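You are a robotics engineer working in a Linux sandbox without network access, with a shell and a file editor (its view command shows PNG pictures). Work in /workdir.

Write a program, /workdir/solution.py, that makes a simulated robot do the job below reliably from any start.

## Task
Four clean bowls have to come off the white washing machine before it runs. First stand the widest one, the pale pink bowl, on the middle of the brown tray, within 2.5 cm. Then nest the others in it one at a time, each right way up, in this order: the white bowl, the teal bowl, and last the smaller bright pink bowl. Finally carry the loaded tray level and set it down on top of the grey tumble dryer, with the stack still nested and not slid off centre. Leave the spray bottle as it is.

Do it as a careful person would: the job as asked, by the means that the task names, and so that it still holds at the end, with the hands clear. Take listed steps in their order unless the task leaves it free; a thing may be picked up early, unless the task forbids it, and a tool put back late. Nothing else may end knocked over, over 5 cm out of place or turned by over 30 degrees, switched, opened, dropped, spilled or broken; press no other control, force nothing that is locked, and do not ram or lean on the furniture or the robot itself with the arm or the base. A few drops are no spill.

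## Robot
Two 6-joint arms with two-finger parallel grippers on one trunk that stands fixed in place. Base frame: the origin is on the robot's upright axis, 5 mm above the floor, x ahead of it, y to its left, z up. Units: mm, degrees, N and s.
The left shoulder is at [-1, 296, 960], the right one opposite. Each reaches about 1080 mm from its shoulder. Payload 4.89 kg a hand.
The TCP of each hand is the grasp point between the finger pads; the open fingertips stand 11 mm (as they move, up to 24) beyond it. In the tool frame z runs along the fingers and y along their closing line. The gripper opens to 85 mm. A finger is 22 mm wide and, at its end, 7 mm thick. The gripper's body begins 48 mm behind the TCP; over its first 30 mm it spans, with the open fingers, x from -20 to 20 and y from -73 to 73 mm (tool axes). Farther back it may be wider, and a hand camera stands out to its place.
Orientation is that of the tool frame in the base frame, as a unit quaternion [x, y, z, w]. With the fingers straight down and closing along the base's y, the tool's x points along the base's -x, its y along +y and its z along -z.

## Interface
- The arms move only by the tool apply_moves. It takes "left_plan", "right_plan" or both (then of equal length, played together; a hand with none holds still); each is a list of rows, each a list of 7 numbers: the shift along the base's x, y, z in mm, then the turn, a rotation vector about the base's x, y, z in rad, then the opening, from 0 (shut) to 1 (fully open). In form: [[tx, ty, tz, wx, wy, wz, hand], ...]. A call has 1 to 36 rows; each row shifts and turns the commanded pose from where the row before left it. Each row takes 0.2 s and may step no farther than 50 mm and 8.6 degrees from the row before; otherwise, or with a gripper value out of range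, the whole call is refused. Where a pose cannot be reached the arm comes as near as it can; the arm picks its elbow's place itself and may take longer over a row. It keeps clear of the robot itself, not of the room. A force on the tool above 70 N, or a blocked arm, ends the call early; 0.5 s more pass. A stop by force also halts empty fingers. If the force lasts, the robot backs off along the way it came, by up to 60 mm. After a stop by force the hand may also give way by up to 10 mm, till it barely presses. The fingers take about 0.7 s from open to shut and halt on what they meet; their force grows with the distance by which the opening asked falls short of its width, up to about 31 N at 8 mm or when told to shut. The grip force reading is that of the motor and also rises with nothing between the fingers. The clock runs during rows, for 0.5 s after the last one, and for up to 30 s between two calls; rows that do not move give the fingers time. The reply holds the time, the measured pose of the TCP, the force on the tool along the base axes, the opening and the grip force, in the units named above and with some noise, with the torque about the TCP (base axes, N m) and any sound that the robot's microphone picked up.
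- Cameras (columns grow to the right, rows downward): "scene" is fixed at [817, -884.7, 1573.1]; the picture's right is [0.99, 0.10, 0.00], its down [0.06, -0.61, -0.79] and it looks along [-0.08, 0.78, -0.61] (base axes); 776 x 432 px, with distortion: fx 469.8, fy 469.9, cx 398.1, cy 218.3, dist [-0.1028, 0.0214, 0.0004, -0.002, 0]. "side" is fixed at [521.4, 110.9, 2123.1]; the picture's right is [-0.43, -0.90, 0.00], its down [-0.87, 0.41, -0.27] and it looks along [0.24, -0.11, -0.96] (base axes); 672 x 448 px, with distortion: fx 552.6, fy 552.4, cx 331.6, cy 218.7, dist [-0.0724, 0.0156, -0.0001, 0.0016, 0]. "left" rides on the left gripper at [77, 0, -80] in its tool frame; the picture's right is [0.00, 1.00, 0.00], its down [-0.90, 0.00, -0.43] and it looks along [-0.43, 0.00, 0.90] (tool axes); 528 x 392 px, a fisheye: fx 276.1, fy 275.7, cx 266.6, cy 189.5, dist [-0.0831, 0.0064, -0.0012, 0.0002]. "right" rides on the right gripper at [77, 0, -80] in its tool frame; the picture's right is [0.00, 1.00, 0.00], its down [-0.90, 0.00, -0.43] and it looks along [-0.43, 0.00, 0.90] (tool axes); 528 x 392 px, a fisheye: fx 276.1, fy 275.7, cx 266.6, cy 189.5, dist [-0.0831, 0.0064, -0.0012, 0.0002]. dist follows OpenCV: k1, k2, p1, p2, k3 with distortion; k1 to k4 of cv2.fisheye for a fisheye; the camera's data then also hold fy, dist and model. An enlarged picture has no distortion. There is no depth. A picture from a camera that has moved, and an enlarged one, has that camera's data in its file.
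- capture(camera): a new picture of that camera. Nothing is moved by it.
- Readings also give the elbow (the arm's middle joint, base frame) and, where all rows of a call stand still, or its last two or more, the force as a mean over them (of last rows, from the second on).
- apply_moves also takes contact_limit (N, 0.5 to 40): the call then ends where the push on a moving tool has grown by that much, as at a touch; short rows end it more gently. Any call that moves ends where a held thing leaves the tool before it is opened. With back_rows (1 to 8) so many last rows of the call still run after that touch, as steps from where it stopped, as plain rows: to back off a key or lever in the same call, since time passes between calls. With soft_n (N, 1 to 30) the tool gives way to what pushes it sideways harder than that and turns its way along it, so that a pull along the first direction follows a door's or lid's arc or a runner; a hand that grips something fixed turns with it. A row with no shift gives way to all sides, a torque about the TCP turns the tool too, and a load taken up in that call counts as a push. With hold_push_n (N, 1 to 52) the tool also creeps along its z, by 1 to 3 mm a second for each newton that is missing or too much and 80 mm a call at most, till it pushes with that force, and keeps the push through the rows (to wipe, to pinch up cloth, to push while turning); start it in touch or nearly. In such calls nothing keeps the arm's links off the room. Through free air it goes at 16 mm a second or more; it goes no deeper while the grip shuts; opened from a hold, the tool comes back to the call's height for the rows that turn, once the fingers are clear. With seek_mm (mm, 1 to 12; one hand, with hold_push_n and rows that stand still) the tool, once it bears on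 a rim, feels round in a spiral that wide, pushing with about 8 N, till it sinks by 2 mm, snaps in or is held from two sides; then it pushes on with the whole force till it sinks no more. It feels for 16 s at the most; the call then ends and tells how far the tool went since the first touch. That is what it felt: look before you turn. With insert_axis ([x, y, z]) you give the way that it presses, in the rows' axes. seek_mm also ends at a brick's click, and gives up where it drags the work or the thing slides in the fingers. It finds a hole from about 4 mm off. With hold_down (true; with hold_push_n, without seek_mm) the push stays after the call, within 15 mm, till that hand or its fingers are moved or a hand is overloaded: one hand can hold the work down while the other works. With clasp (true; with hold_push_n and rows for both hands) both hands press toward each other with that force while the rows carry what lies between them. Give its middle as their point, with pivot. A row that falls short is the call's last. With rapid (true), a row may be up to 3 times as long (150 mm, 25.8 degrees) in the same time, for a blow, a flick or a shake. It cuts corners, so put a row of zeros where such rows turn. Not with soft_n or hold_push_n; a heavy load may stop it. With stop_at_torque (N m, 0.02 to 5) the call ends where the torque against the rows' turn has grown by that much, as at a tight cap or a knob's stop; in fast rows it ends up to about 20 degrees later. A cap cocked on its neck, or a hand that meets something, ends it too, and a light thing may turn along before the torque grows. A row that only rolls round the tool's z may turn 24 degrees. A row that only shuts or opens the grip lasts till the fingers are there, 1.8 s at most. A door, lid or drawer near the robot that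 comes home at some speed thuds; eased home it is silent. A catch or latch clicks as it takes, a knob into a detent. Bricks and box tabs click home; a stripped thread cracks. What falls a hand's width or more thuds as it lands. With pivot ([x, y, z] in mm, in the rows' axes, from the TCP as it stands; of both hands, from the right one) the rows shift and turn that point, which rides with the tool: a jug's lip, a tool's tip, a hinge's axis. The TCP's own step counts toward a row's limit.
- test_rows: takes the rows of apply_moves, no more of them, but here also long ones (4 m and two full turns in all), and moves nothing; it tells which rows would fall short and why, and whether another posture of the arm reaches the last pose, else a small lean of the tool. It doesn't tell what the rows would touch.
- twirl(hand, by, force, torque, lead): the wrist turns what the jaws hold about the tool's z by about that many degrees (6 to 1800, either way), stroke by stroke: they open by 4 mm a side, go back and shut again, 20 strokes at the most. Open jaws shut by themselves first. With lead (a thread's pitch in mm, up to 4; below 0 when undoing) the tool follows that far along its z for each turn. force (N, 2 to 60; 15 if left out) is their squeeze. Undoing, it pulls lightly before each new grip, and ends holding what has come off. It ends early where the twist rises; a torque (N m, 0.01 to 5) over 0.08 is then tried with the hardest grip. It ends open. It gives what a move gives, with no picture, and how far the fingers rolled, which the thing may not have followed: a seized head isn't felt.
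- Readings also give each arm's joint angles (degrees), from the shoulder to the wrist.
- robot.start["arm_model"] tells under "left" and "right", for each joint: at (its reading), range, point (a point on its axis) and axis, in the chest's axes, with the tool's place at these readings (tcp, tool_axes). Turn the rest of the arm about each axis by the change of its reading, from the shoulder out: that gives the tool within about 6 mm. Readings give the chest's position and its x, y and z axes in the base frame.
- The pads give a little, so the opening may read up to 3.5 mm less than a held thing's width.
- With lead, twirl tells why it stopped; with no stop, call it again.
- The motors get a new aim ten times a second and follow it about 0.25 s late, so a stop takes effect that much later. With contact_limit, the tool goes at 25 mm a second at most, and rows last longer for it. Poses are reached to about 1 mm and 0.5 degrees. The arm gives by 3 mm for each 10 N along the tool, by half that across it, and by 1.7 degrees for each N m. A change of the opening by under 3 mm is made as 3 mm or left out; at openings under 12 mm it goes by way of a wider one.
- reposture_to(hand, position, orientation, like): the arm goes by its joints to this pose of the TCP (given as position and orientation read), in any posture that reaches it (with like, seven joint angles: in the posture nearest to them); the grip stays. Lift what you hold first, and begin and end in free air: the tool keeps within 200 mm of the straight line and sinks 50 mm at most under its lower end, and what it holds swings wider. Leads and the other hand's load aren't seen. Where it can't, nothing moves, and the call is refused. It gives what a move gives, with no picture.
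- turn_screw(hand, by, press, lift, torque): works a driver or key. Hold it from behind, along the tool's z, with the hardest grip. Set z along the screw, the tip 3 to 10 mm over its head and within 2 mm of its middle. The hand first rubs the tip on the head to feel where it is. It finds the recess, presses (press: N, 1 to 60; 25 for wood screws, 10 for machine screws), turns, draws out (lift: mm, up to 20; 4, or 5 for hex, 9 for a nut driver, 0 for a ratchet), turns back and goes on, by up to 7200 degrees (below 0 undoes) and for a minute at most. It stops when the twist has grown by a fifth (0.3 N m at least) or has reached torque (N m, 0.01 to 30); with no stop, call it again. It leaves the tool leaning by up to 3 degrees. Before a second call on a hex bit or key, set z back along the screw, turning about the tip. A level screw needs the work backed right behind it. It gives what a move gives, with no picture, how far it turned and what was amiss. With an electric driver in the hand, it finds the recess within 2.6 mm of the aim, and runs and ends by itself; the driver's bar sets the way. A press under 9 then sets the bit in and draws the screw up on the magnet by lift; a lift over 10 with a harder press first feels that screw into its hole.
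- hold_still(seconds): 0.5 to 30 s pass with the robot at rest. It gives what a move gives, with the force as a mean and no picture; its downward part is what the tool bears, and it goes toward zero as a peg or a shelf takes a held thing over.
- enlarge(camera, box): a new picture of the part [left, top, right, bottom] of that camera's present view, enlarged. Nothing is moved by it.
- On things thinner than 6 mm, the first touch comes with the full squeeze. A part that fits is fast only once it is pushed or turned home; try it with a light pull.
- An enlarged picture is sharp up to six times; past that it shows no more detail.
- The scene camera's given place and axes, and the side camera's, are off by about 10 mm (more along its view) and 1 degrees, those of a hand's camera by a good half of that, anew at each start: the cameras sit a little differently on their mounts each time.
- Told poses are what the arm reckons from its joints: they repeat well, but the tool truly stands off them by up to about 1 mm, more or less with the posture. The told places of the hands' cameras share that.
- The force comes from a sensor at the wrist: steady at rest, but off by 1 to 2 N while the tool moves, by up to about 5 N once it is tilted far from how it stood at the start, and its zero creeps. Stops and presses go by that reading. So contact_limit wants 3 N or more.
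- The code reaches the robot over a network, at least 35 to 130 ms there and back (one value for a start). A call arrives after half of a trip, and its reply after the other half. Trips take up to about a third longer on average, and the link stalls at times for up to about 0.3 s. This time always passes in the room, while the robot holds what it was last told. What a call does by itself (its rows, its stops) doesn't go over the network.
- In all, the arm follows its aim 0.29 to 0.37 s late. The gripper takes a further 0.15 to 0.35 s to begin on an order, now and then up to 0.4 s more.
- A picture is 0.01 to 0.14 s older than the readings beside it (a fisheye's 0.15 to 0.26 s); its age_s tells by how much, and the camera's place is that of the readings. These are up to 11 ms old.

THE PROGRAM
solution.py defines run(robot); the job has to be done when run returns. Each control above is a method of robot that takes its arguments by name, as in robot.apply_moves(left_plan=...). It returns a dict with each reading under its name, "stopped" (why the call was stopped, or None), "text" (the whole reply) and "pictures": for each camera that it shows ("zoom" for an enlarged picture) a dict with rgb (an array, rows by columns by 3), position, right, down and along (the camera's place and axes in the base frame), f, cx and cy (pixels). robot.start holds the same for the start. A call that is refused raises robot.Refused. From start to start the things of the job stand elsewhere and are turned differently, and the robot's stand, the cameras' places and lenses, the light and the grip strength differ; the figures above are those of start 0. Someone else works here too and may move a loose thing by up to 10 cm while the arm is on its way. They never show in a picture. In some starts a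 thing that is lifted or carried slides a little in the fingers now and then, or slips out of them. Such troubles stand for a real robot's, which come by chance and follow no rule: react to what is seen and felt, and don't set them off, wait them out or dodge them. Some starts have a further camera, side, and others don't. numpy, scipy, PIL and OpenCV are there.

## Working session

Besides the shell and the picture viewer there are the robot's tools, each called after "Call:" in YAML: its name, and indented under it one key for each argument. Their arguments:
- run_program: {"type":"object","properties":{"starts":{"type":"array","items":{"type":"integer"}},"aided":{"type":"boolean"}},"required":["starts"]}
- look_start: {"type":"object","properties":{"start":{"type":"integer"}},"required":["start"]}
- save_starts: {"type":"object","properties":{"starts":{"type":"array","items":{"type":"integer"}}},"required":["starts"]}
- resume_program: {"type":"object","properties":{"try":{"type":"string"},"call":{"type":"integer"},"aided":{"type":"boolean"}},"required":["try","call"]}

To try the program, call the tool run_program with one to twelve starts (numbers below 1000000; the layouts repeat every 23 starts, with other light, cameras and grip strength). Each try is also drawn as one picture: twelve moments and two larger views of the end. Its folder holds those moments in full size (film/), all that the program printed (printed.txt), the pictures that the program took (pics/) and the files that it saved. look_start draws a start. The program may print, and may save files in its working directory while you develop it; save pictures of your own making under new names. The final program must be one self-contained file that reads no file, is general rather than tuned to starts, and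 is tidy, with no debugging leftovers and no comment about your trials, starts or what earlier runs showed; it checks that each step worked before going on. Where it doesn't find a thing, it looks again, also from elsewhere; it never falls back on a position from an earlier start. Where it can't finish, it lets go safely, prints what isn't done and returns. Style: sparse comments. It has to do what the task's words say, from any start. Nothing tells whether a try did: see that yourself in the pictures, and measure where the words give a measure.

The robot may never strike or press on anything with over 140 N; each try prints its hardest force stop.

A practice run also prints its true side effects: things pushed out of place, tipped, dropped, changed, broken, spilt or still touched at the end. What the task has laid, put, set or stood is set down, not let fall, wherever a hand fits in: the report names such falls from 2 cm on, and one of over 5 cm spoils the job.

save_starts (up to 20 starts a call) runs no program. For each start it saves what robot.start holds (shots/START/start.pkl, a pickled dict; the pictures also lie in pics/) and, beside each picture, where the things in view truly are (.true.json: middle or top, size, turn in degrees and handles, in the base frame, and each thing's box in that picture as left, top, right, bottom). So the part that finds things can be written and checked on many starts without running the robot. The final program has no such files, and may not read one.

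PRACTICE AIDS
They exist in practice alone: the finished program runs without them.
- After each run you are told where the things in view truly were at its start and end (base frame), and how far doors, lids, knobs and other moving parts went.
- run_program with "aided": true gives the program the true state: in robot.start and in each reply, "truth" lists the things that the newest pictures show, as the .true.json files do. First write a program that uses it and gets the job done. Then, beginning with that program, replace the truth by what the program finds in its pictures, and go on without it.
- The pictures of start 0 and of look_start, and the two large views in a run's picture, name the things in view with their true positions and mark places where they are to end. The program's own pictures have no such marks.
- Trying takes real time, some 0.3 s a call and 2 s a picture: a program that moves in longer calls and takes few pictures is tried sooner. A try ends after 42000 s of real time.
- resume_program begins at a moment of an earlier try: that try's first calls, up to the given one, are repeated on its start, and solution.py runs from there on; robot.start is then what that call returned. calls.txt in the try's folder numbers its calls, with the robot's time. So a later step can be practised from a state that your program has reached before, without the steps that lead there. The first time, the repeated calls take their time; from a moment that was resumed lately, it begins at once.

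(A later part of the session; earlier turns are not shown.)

Call:
run_program:
  starts: [19,18,15,21,8,9,10,11]
  aided: true

```text
start 19: the program ran to its end; ended at 400 s after 208 calls; force stops 0; side effects: none; picture: runs/017_start19/film.png
truly, at the start (base frame, mm): manicure bowl middle [705.0, 777.0, 885.0], turned 114.0 degrees; stone tray middle [509.0, 522.0, 867.0], turned -65.0 degrees; rinse bowl middle [783.0, 590.0, 882.0], turned -108.0 degrees; mixing bowl middle [668.0, 333.0, 882.0], turned 90.0 degrees; mixing bowl middle [855.0, 390.0, 882.0], turned -179.0 degrees; tumble dryer top top [252.0, 986.0, 856.0], turned -42.0 degrees; washing machine soap drawer middle [463.0, 542.0, 776.0], slid to 0.0 (shut 0.0, open 200.0); tumble dryer start button middle [246.0, 599.0, 767.0], slid to -0.0 (shut 0.0, open 2.0)
truly, at the end (base frame, mm): manicure bowl middle [239.0, 732.0, 888.0], turned 142.0 degrees; stone tray middle [242.0, 736.0, 867.0], turned -42.0 degrees; rinse bowl middle [240.0, 738.0, 893.0], turned -84.0 degrees; mixing bowl middle [240.0, 738.0, 912.0], turned 112.0 degrees; mixing bowl middle [240.0, 738.0, 931.0], turned -159.0 degrees; tumble dryer top top [252.0, 986.0, 856.0], turned -42.0 degrees; washing machine soap drawer middle [463.0, 542.0, 776.0], slid to 0.0 (shut 0.0, open 200.0); washing machine program dial middle [536.0, 354.0, 783.0], turned to -0.0 degrees (shut 0.0, open 315.0); hand towel middle [613.0, 884.0, 1321.0], its own corners [[498.0, 903.0, 1309.0], [505.0, 897.0, 1315.0], [493.0, 883.0, 1320.0], [507.0, 908.0, 1326.0]], 28% lying open
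truly, parts that move: washing machine soap drawer slides from 0 (shut) to 200 (open) mm: 0 at the start, 0 to 0 on the way, 0 at the end; tumble dryer start button slides from 0 (shut) to 2 (open) mm: -0 at the start, -0 to -0 on the way, -0 at the end; washing machine program dial turns from 0 (shut) to 315 (open) degrees: -0 at the start, -0 to -0 on the way, -0 at the end; washing machine start button slides from 0 (shut) to 2 (open) mm: -0 at the start, -0 to -0 on the way, -0 at the end; washing machine power button slides from 0 (shut) to 2 (open) mm: -0 at the start, -0 to -0 on the way, -0 at the end; tumble dryer power button slides from 0 (shut) to 2 (open) mm: -0 at the start, -0 to -0 on the way, -0 at the end; washing machine door turns from 0 (shut) to 130 (open) degrees: 0 at the start, 0 to 0 on the way, 0 at the end; tumble dryer program dial turns from 0 (shut) to 315 (open) degrees: -0 at the start, -0 to -0 on the way, -0 at the end
END [(-3, -4, 21, 0), (-2, 2, 26, 0), (-2, 2, 45, 0), (-2, 2, 64, 1)] cpu 75

start 18: the program ran to its end; ended at 274 s after 167 calls; force stops 0; side effects: none; picture: runs/017_start18/film.png
truly, at the start (base frame, mm): manicure bowl middle [967.0, 223.0, 879.0], turned 116.0 degrees; stone tray middle [674.0, 206.0, 861.0], turned 125.0 degrees; rinse bowl middle [1003.0, 11.0, 876.0], turned 109.0 degrees; mixing bowl middle [690.0, -99.0, 876.0], turned -106.0 degrees; mixing bowl middle [855.0, -103.0, 876.0], turned 173.0 degrees; tumble dryer top top [803.0, 740.0, 850.0], turned -85.0 degrees
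truly, at the end (base frame, mm): manicure bowl middle [688.0, 531.0, 883.0], turned -178.0 degrees; stone tray middle [692.0, 536.0, 861.0], turned -174.0 degrees; rinse bowl middle [689.0, 536.0, 887.0], turned 177.0 degrees; mixing bowl middle [689.0, 537.0, 906.0], turned -45.0 degrees; mixing bowl middle [689.0, 536.0, 924.0], turned -128.0 degrees; tumble dryer top top [803.0, 740.0, 850.0], turned -85.0 degrees; washing machine soap drawer middle [654.0, 272.0, 770.0], slid to 0.0 (shut 0.0, open 200.0); tumble dryer start button middle [534.0, 462.0, 761.0], slid to -0.0 (shut 0.0, open 2.0); hand towel middle [996.0, 418.0, 1315.0], its own corners [[925.0, 512.0, 1303.0], [926.0, 502.0, 1309.0], [908.0, 500.0, 1314.0], [935.0, 509.0, 1321.0]], 28% lying open; washing machine program dial middle [578.0, 84.0, 777.0], turned to -0.0 degrees (shut 0.0, open 315.0); hand towel middle [975.0, 667.0, 1315.0], its own corners [[904.0, 761.0, 1303.0], [905.0, 751.0, 1309.0], [887.0, 750.0, 1314.0], [914.0, 758.0, 1321.0]], 28% lying open; washing machine plug middle [1137.0, 377.0, 1080.0], turned -85.0 degrees
truly, parts that move: washing machine program dial turns from 0 (shut) to 315 (open) degrees: -0 at the start, -0 to -0 on the way, -0 at the end; washing machine power button slides from 0 (shut) to 2 (open) mm: -0 at the start, -0 to -0 on the way, -0 at the end; washing machine start button slides from 0 (shut) to 2 (open) mm: -0 at the start, -0 to -0 on the way, -0 at the end; washing machine soap drawer slides from 0 (shut) to 200 (open) mm: 0 at the start, 0 to 0 on the way, 0 at the end; tumble dryer start button slides from 0 (shut) to 2 (open) mm: -0 at the start, -0 to -0 on the way, -0 at the end; tumble dryer power button slides from 0 (shut) to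 2 (open) mm: -0 at the start, -0 to -0 on the way, -0 at the end; tumble dryer program dial turns from 0 (shut) to 315 (open) degrees: -0 at the start, -0 to -0 on the way, -0 at the end; tumble dryer water tank slides from 0 (shut) to 200 (open) mm: 0 at the start, 0 to 0 on the way, 0 at the end
END [(-4, -5, 22, 0), (-3, 0, 26, 0), (-3, 1, 45, 0), (-3, 0, 63, 1)] cpu 56

start 15: the program ran to its end; ended at 266 s after 163 calls; force stops 0; side effects: none; picture: runs/017_start15/film.png
truly, at the start (base frame, mm): manicure bowl middle [641.0, -848.0, 883.0], turned -113.0 degrees; stone tray middle [448.0, -618.0, 866.0], turned -138.0 degrees; rinse bowl middle [446.0, -1023.0, 880.0], turned 114.0 degrees; mixing bowl middle [206.0, -783.0, 880.0], turned 132.0 degrees; mixing bowl middle [277.0, -907.0, 880.0], turned 132.0 degrees; tumble dryer top top [922.0, -397.0, 855.0], turned -138.0 degrees; laundry liquid bottle middle [319.0, -1050.0, 1399.0], turned -138.0 degrees; washing machine program dial middle [264.0, -616.0, 781.0], turned to -0.0 degrees (shut 0.0, open 315.0)
truly, at the end (base frame, mm): manicure bowl middle [776.0, -357.0, 887.0], turned -127.0 degrees; stone tray middle [775.0, -363.0, 866.0], turned -138.0 degrees; rinse bowl middle [777.0, -361.0, 891.0], turned 117.0 degrees; mixing bowl middle [777.0, -361.0, 910.0], turned 134.0 degrees; mixing bowl middle [777.0, -361.0, 925.0], turned 134.0 degrees; tumble dryer top top [922.0, -397.0, 855.0], turned -138.0 degrees; tumble dryer program dial middle [725.0, -172.0, 781.0], turned to -0.0 degrees (shut 0.0, open 315.0); tumble dryer power button middle [616.0, -282.0, 765.0], slid to -0.0 (shut 0.0, open 2.0); glass cleaner spray trigger middle [1052.0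, -435.0, 1080.0], turned to -0.0 degrees (shut 0.0, open 20.0); tumble dryer start button middle [538.0, -352.0, 765.0], slid to -0.0 (shut 0.0, open 2.0); hand towel middle [969.0, -579.0, 1319.0], its own corners [[1000.0, -466.0, 1308.0], [993.0, -472.0, 1314.0], [981.0, -459.0, 1318.0], [1004.0, -476.0, 1325.0]], 28% lying open; glass cleaner spray middle [1025.0, -460.0, 990.0], turned -138.0 degrees; tumble dryer water tank middle [917.0, -110.0, 773.0], slid to 0.0 (shut 0.0, open 200.0); hand towel middle [783.0, -747.0, 1319.0], its own corners [[814.0, -633.0, 1308.0], [808.0, -640.0, 1314.0], [795.0, -627.0, 1318.0], [819.0, -643.0, 1325.0]], 28% lying open
truly, parts that move: washing machine program dial turns from 0 (shut) to 315 (open) degrees: -0 at the start, -0 to -0 on the way, -0 at the end; tumble dryer program dial turns from 0 (shut) to 315 (open) degrees: -0 at the start, -0 to -0 on the way, -0 at the end; tumble dryer start button slides from 0 (shut) to 2 (open) mm: -0 at the start, -0 to -0 on the way, -0 at the end; tumble dryer power button slides from 0 (shut) to 2 (open) mm: -0 at the start, -0 to -0 on the way, -0 at the end; washing machine power button slides from 0 (shut) to 2 (open) mm: -0 at the start, -0 to -0 on the way, -0 at the end; washing machine soap drawer slides from 0 (shut) to 200 (open) mm: 0 at the start, 0 to 0 on the way, 0 at the end; washing machine start button slides from 0 (shut) to 2 (open) mm: -0 at the start, -0 to -0 on the way, -0 at the end; tumble dryer water tank slides from 0 (shut) to 200 (open) mm: 0 at the start, 0 to 0 on the way, 0 at the end
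END [(1, 6, 21, 0), (2, 2, 25, 0), (2, 2, 44, 0), (2, 2, 59, 1)] cpu 53

start 21: the program ran to its end; ended at 279 s after 161 calls; force stops 0; side effects: none; picture: runs/017_start21/film.png
truly, at the start (base frame, mm): manicure bowl middle [1041.0, 68.0, 877.0], turned 133.0 degrees; stone tray middle [780.0, 48.0, 860.0], turned -13.0 degrees; rinse bowl middle [1008.0, -148.0, 875.0], turned 163.0 degrees; mixing bowl middle [729.0, -221.0, 875.0], turned -174.0 degrees; mixing bowl middle [864.0, -251.0, 875.0], turned -84.0 degrees; tumble dryer top top [840.0, 585.0, 849.0], turned -84.0 degrees; washing machine program dial middle [629.0, -76.0, 776.0], turned to -0.0 degrees (shut 0.0, open 315.0)
truly, at the end (base frame, mm): manicure bowl middle [695.0, 451.0, 881.0], turned 61.0 degrees; stone tray middle [699.0, 447.0, 860.0], turned -84.0 degrees; rinse bowl middle [696.0, 447.0, 886.0], turned 90.0 degrees; mixing bowl middle [696.0, 447.0, 900.0], turned 115.0 degrees; mixing bowl middle [696.0, 447.0, 919.0], turned -155.0 degrees; tumble dryer top top [840.0, 585.0, 849.0], turned -84.0 degrees; tumble dryer start button middle [577.0, 301.0, 760.0], slid to -0.0 (shut 0.0, open 2.0); tumble dryer power button middle [566.0, 405.0, 760.0], slid to -0.0 (shut 0.0, open 2.0); tumble dryer program dial middle [542.0, 558.0, 776.0], turned to -0.0 degrees (shut 0.0, open 315.0); glass cleaner spray trigger middle [950.0, 643.0, 1074.0], turned to -0.0 degrees (shut 0.0, open 20.0); washing machine soap drawer middle [701.0, 113.0, 769.0], slid to 0.0 (shut 0.0, open 200.0); glass cleaner spray middle [954.0, 607.0, 984.0], turned -84.0 degrees
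truly, parts that move: washing machine program dial turns from 0 (shut) to 315 (open) degrees: -0 at the start, -0 to -0 on the way, -0 at the end; glass cleaner spray trigger turns from 0 (shut) to 20 (open) degrees: -0 at the start, -0 to -0 on the way, -0 at the end; washing machine power button slides from 0 (shut) to 2 (open) mm: -0 at the start, -0 to -0 on the way, -0 at the end; washing machine start button slides from 0 (shut) to 2 (open) mm: -0 at the start, -0 to -0 on the way, -0 at the end; washing machine soap drawer slides from 0 (shut) to 200 (open) mm: 0 at the start, 0 to 0 on the way, 0 at the end; tumble dryer program dial turns from 0 (shut) to 315 (open) degrees: -0 at the start, -0 to -0 on the way, -0 at the end; tumble dryer water tank slides from 0 (shut) to 200 (open) mm: 0 at the start, 0 to 0 on the way, 0 at the end; tumble dryer start button slides from 0 (shut) to 2 (open) mm: -0 at the start, -0 to -0 on the way, -0 at the end
END [(-4, 4, 21, 0), (-3, 0, 26, 0), (-3, 0, 40, 0), (-3, 0, 59, 0)] cpu 51

start 8: the program ran to its end; ended at 274 s after 165 calls; force stops 0; side effects: none; picture: runs/017_start8/film.png
truly, at the start (base frame, mm): manicure bowl middle [1006.0, -9.0, 876.0], turned 26.0 degrees; stone tray middle [699.0, 17.0, 859.0], turned 87.0 degrees; rinse bowl middle [998.0, -196.0, 873.0], turned 22.0 degrees; mixing bowl middle [685.0, -254.0, 873.0], turned 82.0 degrees; mixing bowl middle [900.0, -350.0, 873.0], turned 95.0 degrees; tumble dryer top top [863.0, 498.0, 848.0], turned -87.0 degrees; washing machine soap drawer middle [698.0, 35.0, 767.0], slid to 0.0 (shut 0.0, open 200.0); washing machine program dial middle [616.0, -150.0, 774.0], turned to -0.0 degrees (shut 0.0, open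 315.0); laundry liquid bottle middle [986.0, -382.0, 1392.0], turned -87.0 degrees
truly, at the end (base frame, mm): manicure bowl middle [743.0, 404.0, 880.0], turned 30.0 degrees; stone tray middle [744.0, 406.0, 859.0], turned 92.0 degrees; rinse bowl middle [746.0, 405.0, 884.0], turned 28.0 degrees; mixing bowl middle [746.0, 405.0, 903.0], turned 89.0 degrees; mixing bowl middle [746.0, 405.0, 922.0], turned 100.0 degrees; tumble dryer top top [863.0, 498.0, 848.0], turned -87.0 degrees; tumble dryer power button middle [579.0, 333.0, 758.0], slid to -0.0 (shut 0.0, open 2.0); tumble dryer start button middle [585.0, 229.0, 758.0], slid to -0.0 (shut 0.0, open 2.0); tumble dryer program dial middle [563.0, 488.0, 774.0], turned to -0.0 degrees (shut 0.0, open 315.0); glass cleaner spray trigger middle [973.0, 597.0, 1073.0], turned to -0.0 degrees (shut 0.0, open 20.0); glass cleaner spray middle [975.0, 560.0, 983.0], turned -87.0 degrees; washing machine soap drawer middle [698.0, 35.0, 767.0], slid to 0.0 (shut 0.0, open 200.0); hand towel middle [1033.0, 419.0, 1312.0], its own corners [[965.0, 515.0, 1301.0], [965.0, 505.0, 1307.0], [948.0, 504.0, 1311.0], [975.0, 512.0, 1318.0]], 28% lying open; tumble dryer water tank middle [637.0, 675.0, 766.0], slid to 0.0 (shut 0.0, open 200.0)
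truly, parts that move: washing machine soap drawer slides from 0 (shut) to 200 (open) mm: 0 at the start, 0 to 0 on the way, 0 at the end; washing machine program dial turns from 0 (shut) to 315 (open) degrees: -0 at the start, -0 to -0 on the way, -0 at the end; glass cleaner spray trigger turns from 0 (shut) to 20 (open) degrees: -0 at the start, -0 to -0 on the way, -0 at the end; tumble dryer start button slides from 0 (shut) to 2 (open) mm: -0 at the start, -0 to -0 on the way, -0 at the end; washing machine power button slides from 0 (shut) to 2 (open) mm: -0 at the start, -0 to -0 on the way, -0 at the end; tumble dryer program dial turns from 0 (shut) to 315 (open) degrees: -0 at the start, -0 to -0 on the way, -0 at the end; washing machine start button slides from 0 (shut) to 2 (open) mm: -0 at the start, -0 to -0 on the way, -0 at the end; tumble dryer power button slides from 0 (shut) to 2 (open) mm: -0 at the start, -0 to -0 on the way, -0 at the end
END [(-1, -2, 21, 0), (2, -1, 25, 0), (2, -1, 44, 0), (2, -1, 63, 1)] cpu 52

start 9: the program ran to its end; ended at 271 s after 162 calls; force stops 0; side effects: none; picture: runs/017_start9/film.png
truly, at the start (base frame, mm): manicure bowl middle [968.0, -76.0, 883.0], turned 118.0 degrees; stone tray middle [746.0, -74.0, 866.0], turned 90.0 degrees; rinse bowl middle [950.0, -294.0, 880.0], turned -175.0 degrees; mixing bowl middle [644.0, -334.0, 880.0], turned -7.0 degrees; mixing bowl middle [799.0, -435.0, 880.0], turned 175.0 degrees; tumble dryer top top [927.0, 376.0, 855.0], turned -95.0 degrees
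truly, at the end (base frame, mm): manicure bowl middle [803.0, 303.0, 887.0], turned 117.0 degrees; stone tray middle [807.0, 304.0, 866.0], turned 89.0 degrees; rinse bowl middle [806.0, 306.0, 891.0], turned -176.0 degrees; mixing bowl middle [806.0, 306.0, 910.0], turned -13.0 degrees; mixing bowl middle [806.0, 306.0, 928.0], turned 175.0 degrees; tumble dryer top top [927.0, 376.0, 855.0], turned -95.0 degrees; tumble dryer start button middle [614.0, 148.0, 765.0], slid to -0.0 (shut 0.0, open 2.0); tumble dryer program dial middle [629.0, 408.0, 781.0], turned to -0.0 degrees (shut 0.0, open 315.0); washing machine soap drawer middle [699.0, -60.0, 774.0], slid to 0.0 (shut 0.0, open 200.0); hand towel middle [1084.0, 275.0, 1319.0], its own corners [[1030.0, 379.0, 1308.0], [1029.0, 370.0, 1313.0], [1012.0, 371.0, 1318.0], [1040.0, 375.0, 1325.0]], 28% lying open; glass cleaner spray trigger middle [1014.0, 617.0, 1080.0], turned to -0.0 degrees (shut 0.0, open 20.0); glass cleaner spray middle [1011.0, 580.0, 990.0], turned -95.0 degrees; tumble dryer water tank middle [727.0, 583.0, 773.0], slid to 0.0 (shut 0.0, open 200.0)
truly, parts that move: washing machine soap drawer slides from 0 (shut) to 200 (open) mm: 0 at the start, 0 to 0 on the way, 0 at the end; washing machine program dial turns from 0 (shut) to 315 (open) degrees: -0 at the start, -0 to -0 on the way, -0 at the end; tumble dryer start button slides from 0 (shut) to 2 (open) mm: -0 at the start, -0 to -0 on the way, -0 at the end; tumble dryer power button slides from 0 (shut) to 2 (open) mm: -0 at the start, -0 to -0 on the way, -0 at the end; washing machine power button slides from 0 (shut) to 2 (open) mm: -0 at the start, -0 to -0 on the way, -0 at the end; washing machine start button slides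 from 0 (shut) to 2 (open) mm: -0 at the start, -0 to -0 on the way, -0 at the end; tumble dryer program dial turns from 0 (shut) to 315 (open) degrees: -0 at the start, -0 to -0 on the way, -0 at the end; tumble dryer water tank slides from 0 (shut) to 200 (open) mm: 0 at the start, 0 to 0 on the way, 0 at the end
END [(-4, -1, 21, 0), (-1, 2, 25, 0), (-1, 2, 44, 0), (-1, 2, 62, 1)] cpu 51

start 10: the program ran to its end; ended at 283 s after 164 calls; force stops 0; side effects: none; picture: runs/017_start10/film.png
truly, at the start (base frame, mm): manicure bowl middle [1077.0, -305.0, 883.0], turned 61.0 degrees; stone tray middle [721.0, -165.0, 865.0], turned -102.0 degrees; rinse bowl middle [906.0, -314.0, 880.0], turned 177.0 degrees; mixing bowl middle [671.0, -391.0, 880.0], turned 177.0 degrees; mixing bowl middle [844.0, -457.0, 880.0], turned 140.0 degrees; tumble dryer top top [911.0, 387.0, 854.0], turned -93.0 degrees; washing machine start button middle [589.0, -491.0, 765.0], slid to -0.0 (shut 0.0, open 2.0); laundry liquid bottle middle [939.0, -501.0, 1398.0], turned -93.0 degrees
truly, at the end (base frame, mm): manicure bowl middle [779.0, 311.0, 886.0], turned 70.0 degrees; stone tray middle [783.0, 308.0, 865.0], turned -93.0 degrees; rinse bowl middle [783.0, 308.0, 891.0], turned -173.0 degrees; mixing bowl middle [783.0, 308.0, 908.0], turned -167.0 degrees; mixing bowl middle [782.0, 308.0, 929.0], turned 151.0 degrees; tumble dryer top top [911.0, 387.0, 854.0], turned -93.0 degrees; glass cleaner spray trigger middle [866.0, 637.0, 1080.0], turned to -0.0 degrees (shut 0.0, open 20.0); tumble dryer power button middle [612.0, 254.0, 765.0], slid to -0.0 (shut 0.0, open 2.0); glass cleaner spray middle [864.0, 600.0, 989.0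], turned -93.0 degrees; tumble dryer start button middle [606.0, 149.0, 765.0], slid to -0.0 (shut 0.0, open 2.0); tumble dryer program dial middle [612.0, 409.0, 781.0], turned to -0.0 degrees (shut 0.0, open 315.0); hand towel middle [1072.0, 290.0, 1319.0], its own corners [[1014.0, 392.0, 1307.0], [1014.0, 383.0, 1313.0], [996.0, 384.0, 1318.0], [1024.0, 388.0, 1324.0]], 28% lying open; tumble dryer water tank middle [705.0, 587.0, 773.0], slid to 0.0 (shut 0.0, open 200.0); washing machine soap drawer middle [697.0, -56.0, 774.0], slid to 0.0 (shut 0.0, open 200.0)
truly, parts that move: washing machine start button slides from 0 (shut) to 2 (open) mm: -0 at the start, -0 to -0 on the way, -0 at the end; washing machine program dial turns from 0 (shut) to 315 (open) degrees: -0 at the start, -0 to -0 on the way, -0 at the end; tumble dryer start button slides from 0 (shut) to 2 (open) mm: -0 at the start, -0 to -0 on the way, -0 at the end; tumble dryer power button slides from 0 (shut) to 2 (open) mm: -0 at the start, -0 to -0 on the way, -0 at the end; washing machine soap drawer slides from 0 (shut) to 200 (open) mm: 0 at the start, 0 to 0 on the way, 0 at the end; washing machine power button slides from 0 (shut) to 2 (open) mm: -0 at the start, -0 to -0 on the way, -0 at the end; tumble dryer program dial turns from 0 (shut) to 315 (open) degrees: -0 at the start, -0 to -0 on the way, -0 at the end; washing machine door turns from 0 (shut) to 130 (open) degrees: 0 at the start, 0 to 0 on the way, 0 at the end
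END [(-4, 3, 21, 0), (0, 0, 26, 0), (0, 0, 43, 0), (-1, 0, 64, 4)] cpu 55

start 11: the program ran to its end; ended at 278 s after 173 calls; force stops 0; side effects: none; picture: runs/017_start11/film.png
truly, at the start (base frame, mm): manicure bowl middle [883.0, -135.0, 869.0], turned -96.0 degrees; stone tray middle [720.0, -124.0, 852.0], turned -94.0 degrees; rinse bowl middle [895.0, -337.0, 867.0], turned 176.0 degrees; mixing bowl middle [646.0, -413.0, 867.0], turned 44.0 degrees; mixing bowl middle [825.0, -478.0, 867.0], turned 169.0 degrees; tumble dryer top top [911.0, 363.0, 841.0], turned -94.0 degrees; washing machine program dial middle [586.0, -250.0, 768.0], turned to -0.0 degrees (shut 0.0, open 315.0)
truly, at the end (base frame, mm): manicure bowl middle [822.0, 327.0, 873.0], turned -97.0 degrees; stone tray middle [826.0, 328.0, 852.0], turned -94.0 degrees; rinse bowl middle [827.0, 322.0, 878.0], turned 175.0 degrees; mixing bowl middle [827.0, 322.0, 893.0], turned 45.0 degrees; mixing bowl middle [827.0, 322.0, 910.0], turned 169.0 degrees; tumble dryer top top [911.0, 363.0, 841.0], turned -94.0 degrees; glass cleaner spray trigger middle [986.0, 606.0, 1066.0], turned to -0.0 degrees (shut 0.0, open 20.0); tumble dryer power button middle [609.0, 235.0, 752.0], slid to -0.0 (shut 0.0, open 2.0); glass cleaner spray middle [984.0, 569.0, 976.0], turned -94.0 degrees; tumble dryer program dial middle [612.0, 390.0, 768.0], turned to -0.0 degrees (shut 0.0, open 315.0); tumble dryer start button middle [602.0, 130.0, 752.0], slid to -0.0 (shut 0.0, open 2.0); hand towel middle [1070.0, 264.0, 1305.0], its own corners [[1014.0, 367.0, 1294.0], [1013.0, 358.0, 1300.0], [996.0, 359.0, 1304.0], [1024.0, 363.0, 1311.0]], 28% lying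 open; hand towel middle [1088.0, 514.0, 1305.0], its own corners [[1032.0, 617.0, 1294.0], [1031.0, 607.0, 1300.0], [1014.0, 608.0, 1304.0], [1042.0, 613.0, 1311.0]], 29% lying open; tumble dryer water tank middle [708.0, 567.0, 760.0], slid to 0.0 (shut 0.0, open 200.0)
truly, parts that move: washing machine program dial turns from 0 (shut) to 315 (open) degrees: -0 at the start, -0 to -0 on the way, -0 at the end; tumble dryer start button slides from 0 (shut) to 2 (open) mm: -0 at the start, -0 to -0 on the way, -0 at the end; tumble dryer power button slides from 0 (shut) to 2 (open) mm: -0 at the start, -0 to -0 on the way, -0 at the end; washing machine power button slides from 0 (shut) to 2 (open) mm: -0 at the start, -0 to -0 on the way, -0 at the end; washing machine start button slides from 0 (shut) to 2 (open) mm: -0 at the start, -0 to -0 on the way, -0 at the end; washing machine soap drawer slides from 0 (shut) to 200 (open) mm: 0 at the start, 0 to 0 on the way, 0 at the end; tumble dryer program dial turns from 0 (shut) to 315 (open) degrees: -0 at the start, -0 to -0 on the way, -0 at the end; tumble dryer water tank slides from 0 (shut) to 200 (open) mm: 0 at the start, 0 to 0 on the way, 0 at the end
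END [(-4, -1, 21, 0), (1, -6, 26, 0), (1, -6, 41, 0), (1, -6, 58, 0)] cpu 53
```

```bash
cd /workdir; rm -rf old/src_b; cp -r src old/src_b; cat > ev.sh <<'E'
# odd events of a run
grep -E "FAILED|STOP|SHORT|TEXT| NO$|NO WAY|JUMP|lowered False|Not done" runs/$1*/dev.txt | sed 's/.dev.txt//; s/runs.//' | cut -c1-165
E
sh ev.sh 017 | head -30; grep -A40 "carry plan" runs/017_start19/dev.txt | grep -v fused | cut -c1-190 | head -24; grep -h "room err" runs/017*/dev.txt
```

```text
017_start11:[21] JUMP 0 [ 83. -26.   0.] yaw 0.0 hands [340, 319, 113, 320]
017_start11:[24] gone? pale pink bowl [ 886 -136  898] err [-80.   24.7   0.5] tilt 0/0.0 q 0.07 0.08 0.07 0.49 seen 1.64 NO
017_start11:[24] pick/review pale pink bowl [ 894 -146  901] err [-73.   15.7   3.4] tilt 0/2.7 q 0.12 0.16 0.14 0.49 seen 0.75 NO
017_start11:[25] pick/review pale pink bowl [ 891 -153  898] err [-76.    8.9   1.1] tilt 0/3.0 q 0.06 0.18 0.20 0.67 seen 0.88 NO
017_start18:[65] put/see_held white bowl [800 131 936] err [ 0.5 -0.3  0.9] tilt 3/2.0 q 0.57 0.65 0.54 0.74 seen 0.43 NO
017_start19:[144] take_tray tray [506 528 854] err [-3.   6.2 -2. ] yaw -0.1 q 0.62 0.33 0.58 seen 0.71 NO
017_start19:[144] take_tray tray [508 524 854] err [-1.1  2.1 -2. ] yaw -0.2 q 0.62 0.67 0.39 seen 0.71 NO
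017_start19:[158] take_tray tray [506 529 854] err [-3.3  6.7 -2. ] yaw 0.3 q 0.64 0.34 0.62 seen 0.67 NO
017_start19:[158] take_tray tray [508 524 854] err [-1.4  2.3 -2. ] yaw 0.1 q 0.64 0.70 0.39 seen 0.71 NO
017_start19:[174] take_tray tray [506 529 854] err [-3.4  6.6 -2. ] yaw 0.1 q 0.64 0.34 0.62 seen 0.67 NO
017_start19:[174] take_tray tray [508 523 854] err [-1.2  1.3 -2. ] yaw -0.3 q 0.62 0.69 0.42 seen 0.71 NO
[138] == carry plan ([(array([100., -81.,  28.]), 'lean 8 sway -0'), (array([-120.,   83.,   29.]), 'lean 24 sway 50')], 'margin 12')
[144] take_tray tray [506 528 854] err [-3.   6.2 -2. ] yaw -0.1 q 0.62 0.33 0.58 seen 0.71 NO
[144] take_tray tray [508 524 854] err [-1.1  2.1 -2. ] yaw -0.2 q 0.62 0.67 0.39 seen 0.71 NO
[149] seek tray [510 523 854] err [ 0.8  1.2 -2. ] yaw 0.2 q 0.79 0.74 0.80 seen 1.33 ok
[151] seek tray [510 523 854] err [ 0.9  1.2 -2. ] yaw 0.3 q 0.79 0.74 0.79 seen 1.33 ok
[152] seek bright pink bowl [508 524 956] err [-0.   0.8 -0.7] tilt 1/1.0 q 0.81 0.86 0.77 0.95 seen 1.00 ok
[152] == carry plan ([(array([100., -81.,  28.]), 'lean 8 sway -0'), (array([-120.,   83.,   29.]), 'lean 24 sway 50')], 'margin 12')
[158] take_tray tray [506 529 854] err [-3.3  6.7 -2. ] yaw 0.3 q 0.64 0.34 0.62 seen 0.67 NO
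[158] take_tray tray [508 524 854] err [-1.4  2.3 -2. ] yaw 0.1 q 0.64 0.70 0.39 seen 0.71 NO
[164] seek tray [510 523 854] err [ 0.5  1.  -2. ] yaw 0.5 q 0.79 0.74 0.80 seen 1.33 ok
[166] seek tray [510 523 854] err [ 1.2  1.3 -2. ] yaw -0.0 q 0.79 0.74 0.82 seen 1.29 ok
[167] seek bright pink bowl [508 524 956] err [ 0.2  0.5 -0.5] tilt 1/1.4 q 0.80 0.86 0.78 0.95 seen 1.00 ok
[167] == carry plan ([(array([100., -81.,  28.]), 'lean 8 sway -0'), (array([-120.,   83.,   29.]), 'lean 24 sway 50')], 'margin 12')
[174] take_tray tray [506 529 854] err [-3.4  6.6 -2. ] yaw 0.1 q 0.64 0.34 0.62 seen 0.67 NO
[174] take_tray tray [508 523 854] err [-1.2  1.3 -2. ] yaw -0.3 q 0.62 0.69 0.42 seen 0.71 NO
[179] seek tray [510 523 854] err [ 0.9  1.4 -2. ] yaw 0.3 q 0.79 0.75 0.70 seen 1.25 ok
[181] seek tray [510 523 854] err [ 0.9  1.3 -2. ] yaw 0.2 q 0.79 0.75 0.69 seen 1.25 ok
[182] seek bright pink bowl [508 524 956] err [ 0.   0.3 -0.6] tilt 1/0.9 q 0.86 0.87 0.80 0.93 seen 1.00 ok
[182] == carry plan ([(array([100., -81.,  28.]), 'lean 8 sway -0'), (array([-120.,   83.,   29.]), 'lean 24 sway 50')], 'margin 12')
[188] take_tray tray [509 522 854] err [-0.5 -0.2 -2. ] yaw 0.0 q 0.65 0.54 0.50 seen 0.88 ok
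[191] grip 0 [(4.8, [0.7, -0.1, 3.2]), (8.8, [0.5, 4.8, 3.7])] 
[192] two hands None [(4.4, [0.2, -2.0, -2.6]), (8.8, [0.7, 3.4, -3.7])] [[876.0, 901.0], 1]
[193] two hands None [(4.4, [1.2, -2.9, -2.0]), (8.8, [0.0, 3.2, -3.2])] [[876.0, 902.0], 1]
[194] two hands stopped in row 10 (right hand): the force on the tool changed by as much as was asked; the commanded pose now lies on the row's line, as far along as the tool got [(4.8, [1.4
[18] room err [-2.5  0.5 -2.2] -0.2 clutter 31
[19] room err [-3.1 -0.1 -1.9] -0.4 clutter 8
[18] room err [-2.1  1.  -0.9] 0.0 clutter 32
[19] room err [-0.7 -0.4 -1.3] 0.1 clutter 26
[20] room err [ 0.1  0.9 -2. ] 0.2 clutter 57
[19] room err [ 2.6 -2.   0.6] -0.2 clutter 58
[19] room err [-0.3 -0.9 -2.6] -0.5 clutter 45
[19] room err [-0.6 -0.3 -2.6] 0.0 clutter 32
```

View /workdir/runs/017_start19/film.png

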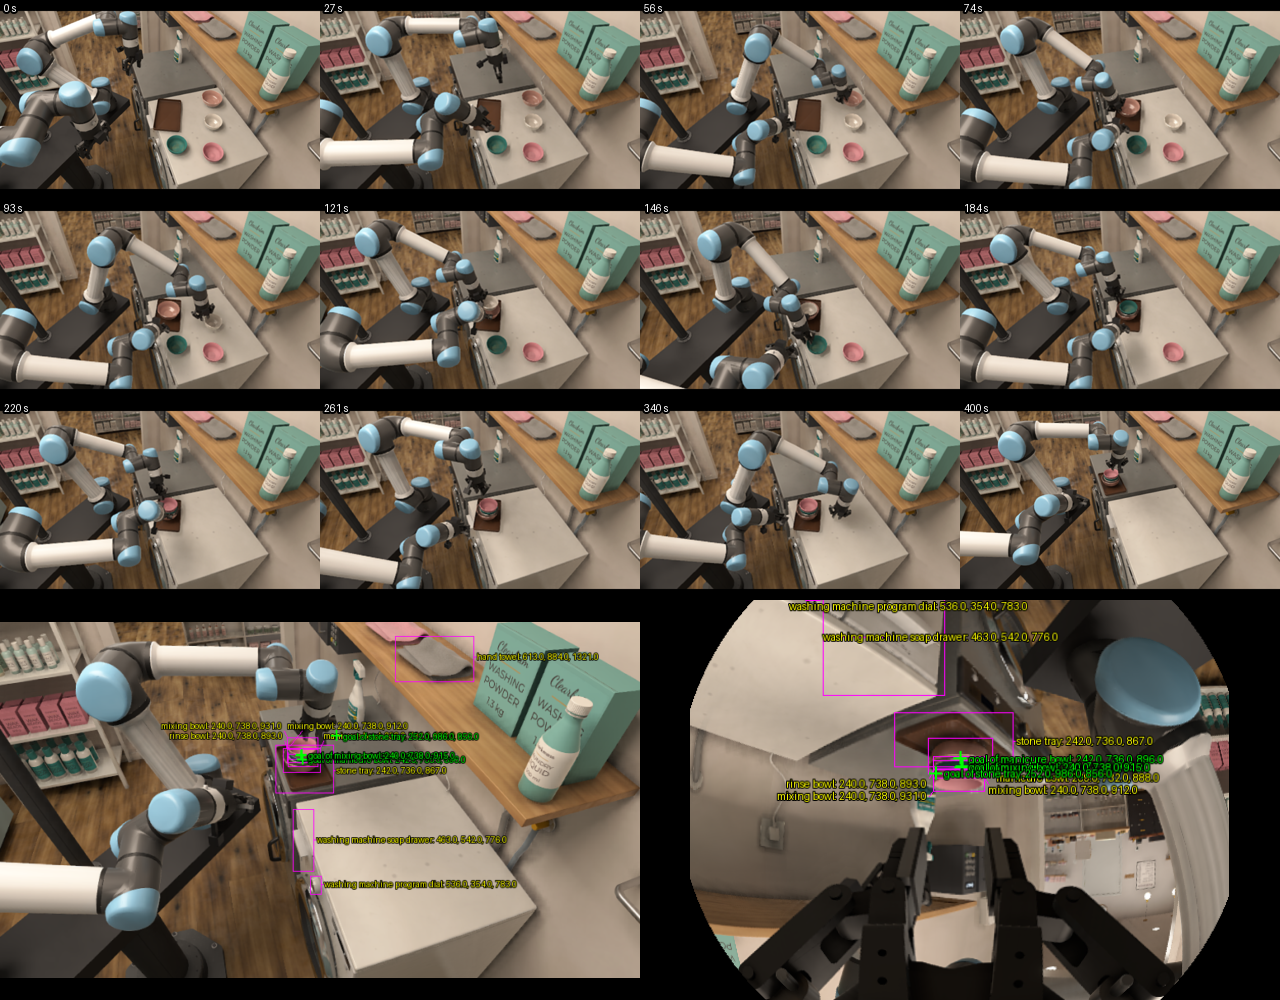

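```bash
cd /workdir && cat build.sh && wc -l src/*.py
```

```text
cd /workdir; cat src/1_*.py src/2_*.py src/3_*.py src/4_*.py src/4x_*.py src/5_*.py src/6_*.py > core.py; if [ -n "$1" ]; then cat core.py "$@" > solution.py; else cp core.py solution.py; fi
  226 src/1_geometry.py
  101 src/2_arm.py
  256 src/3_vision.py
  222 src/4_rig.py
  135 src/4x_look.py
  279 src/5_plan.py
  282 src/6_job.py
 1501 total
```

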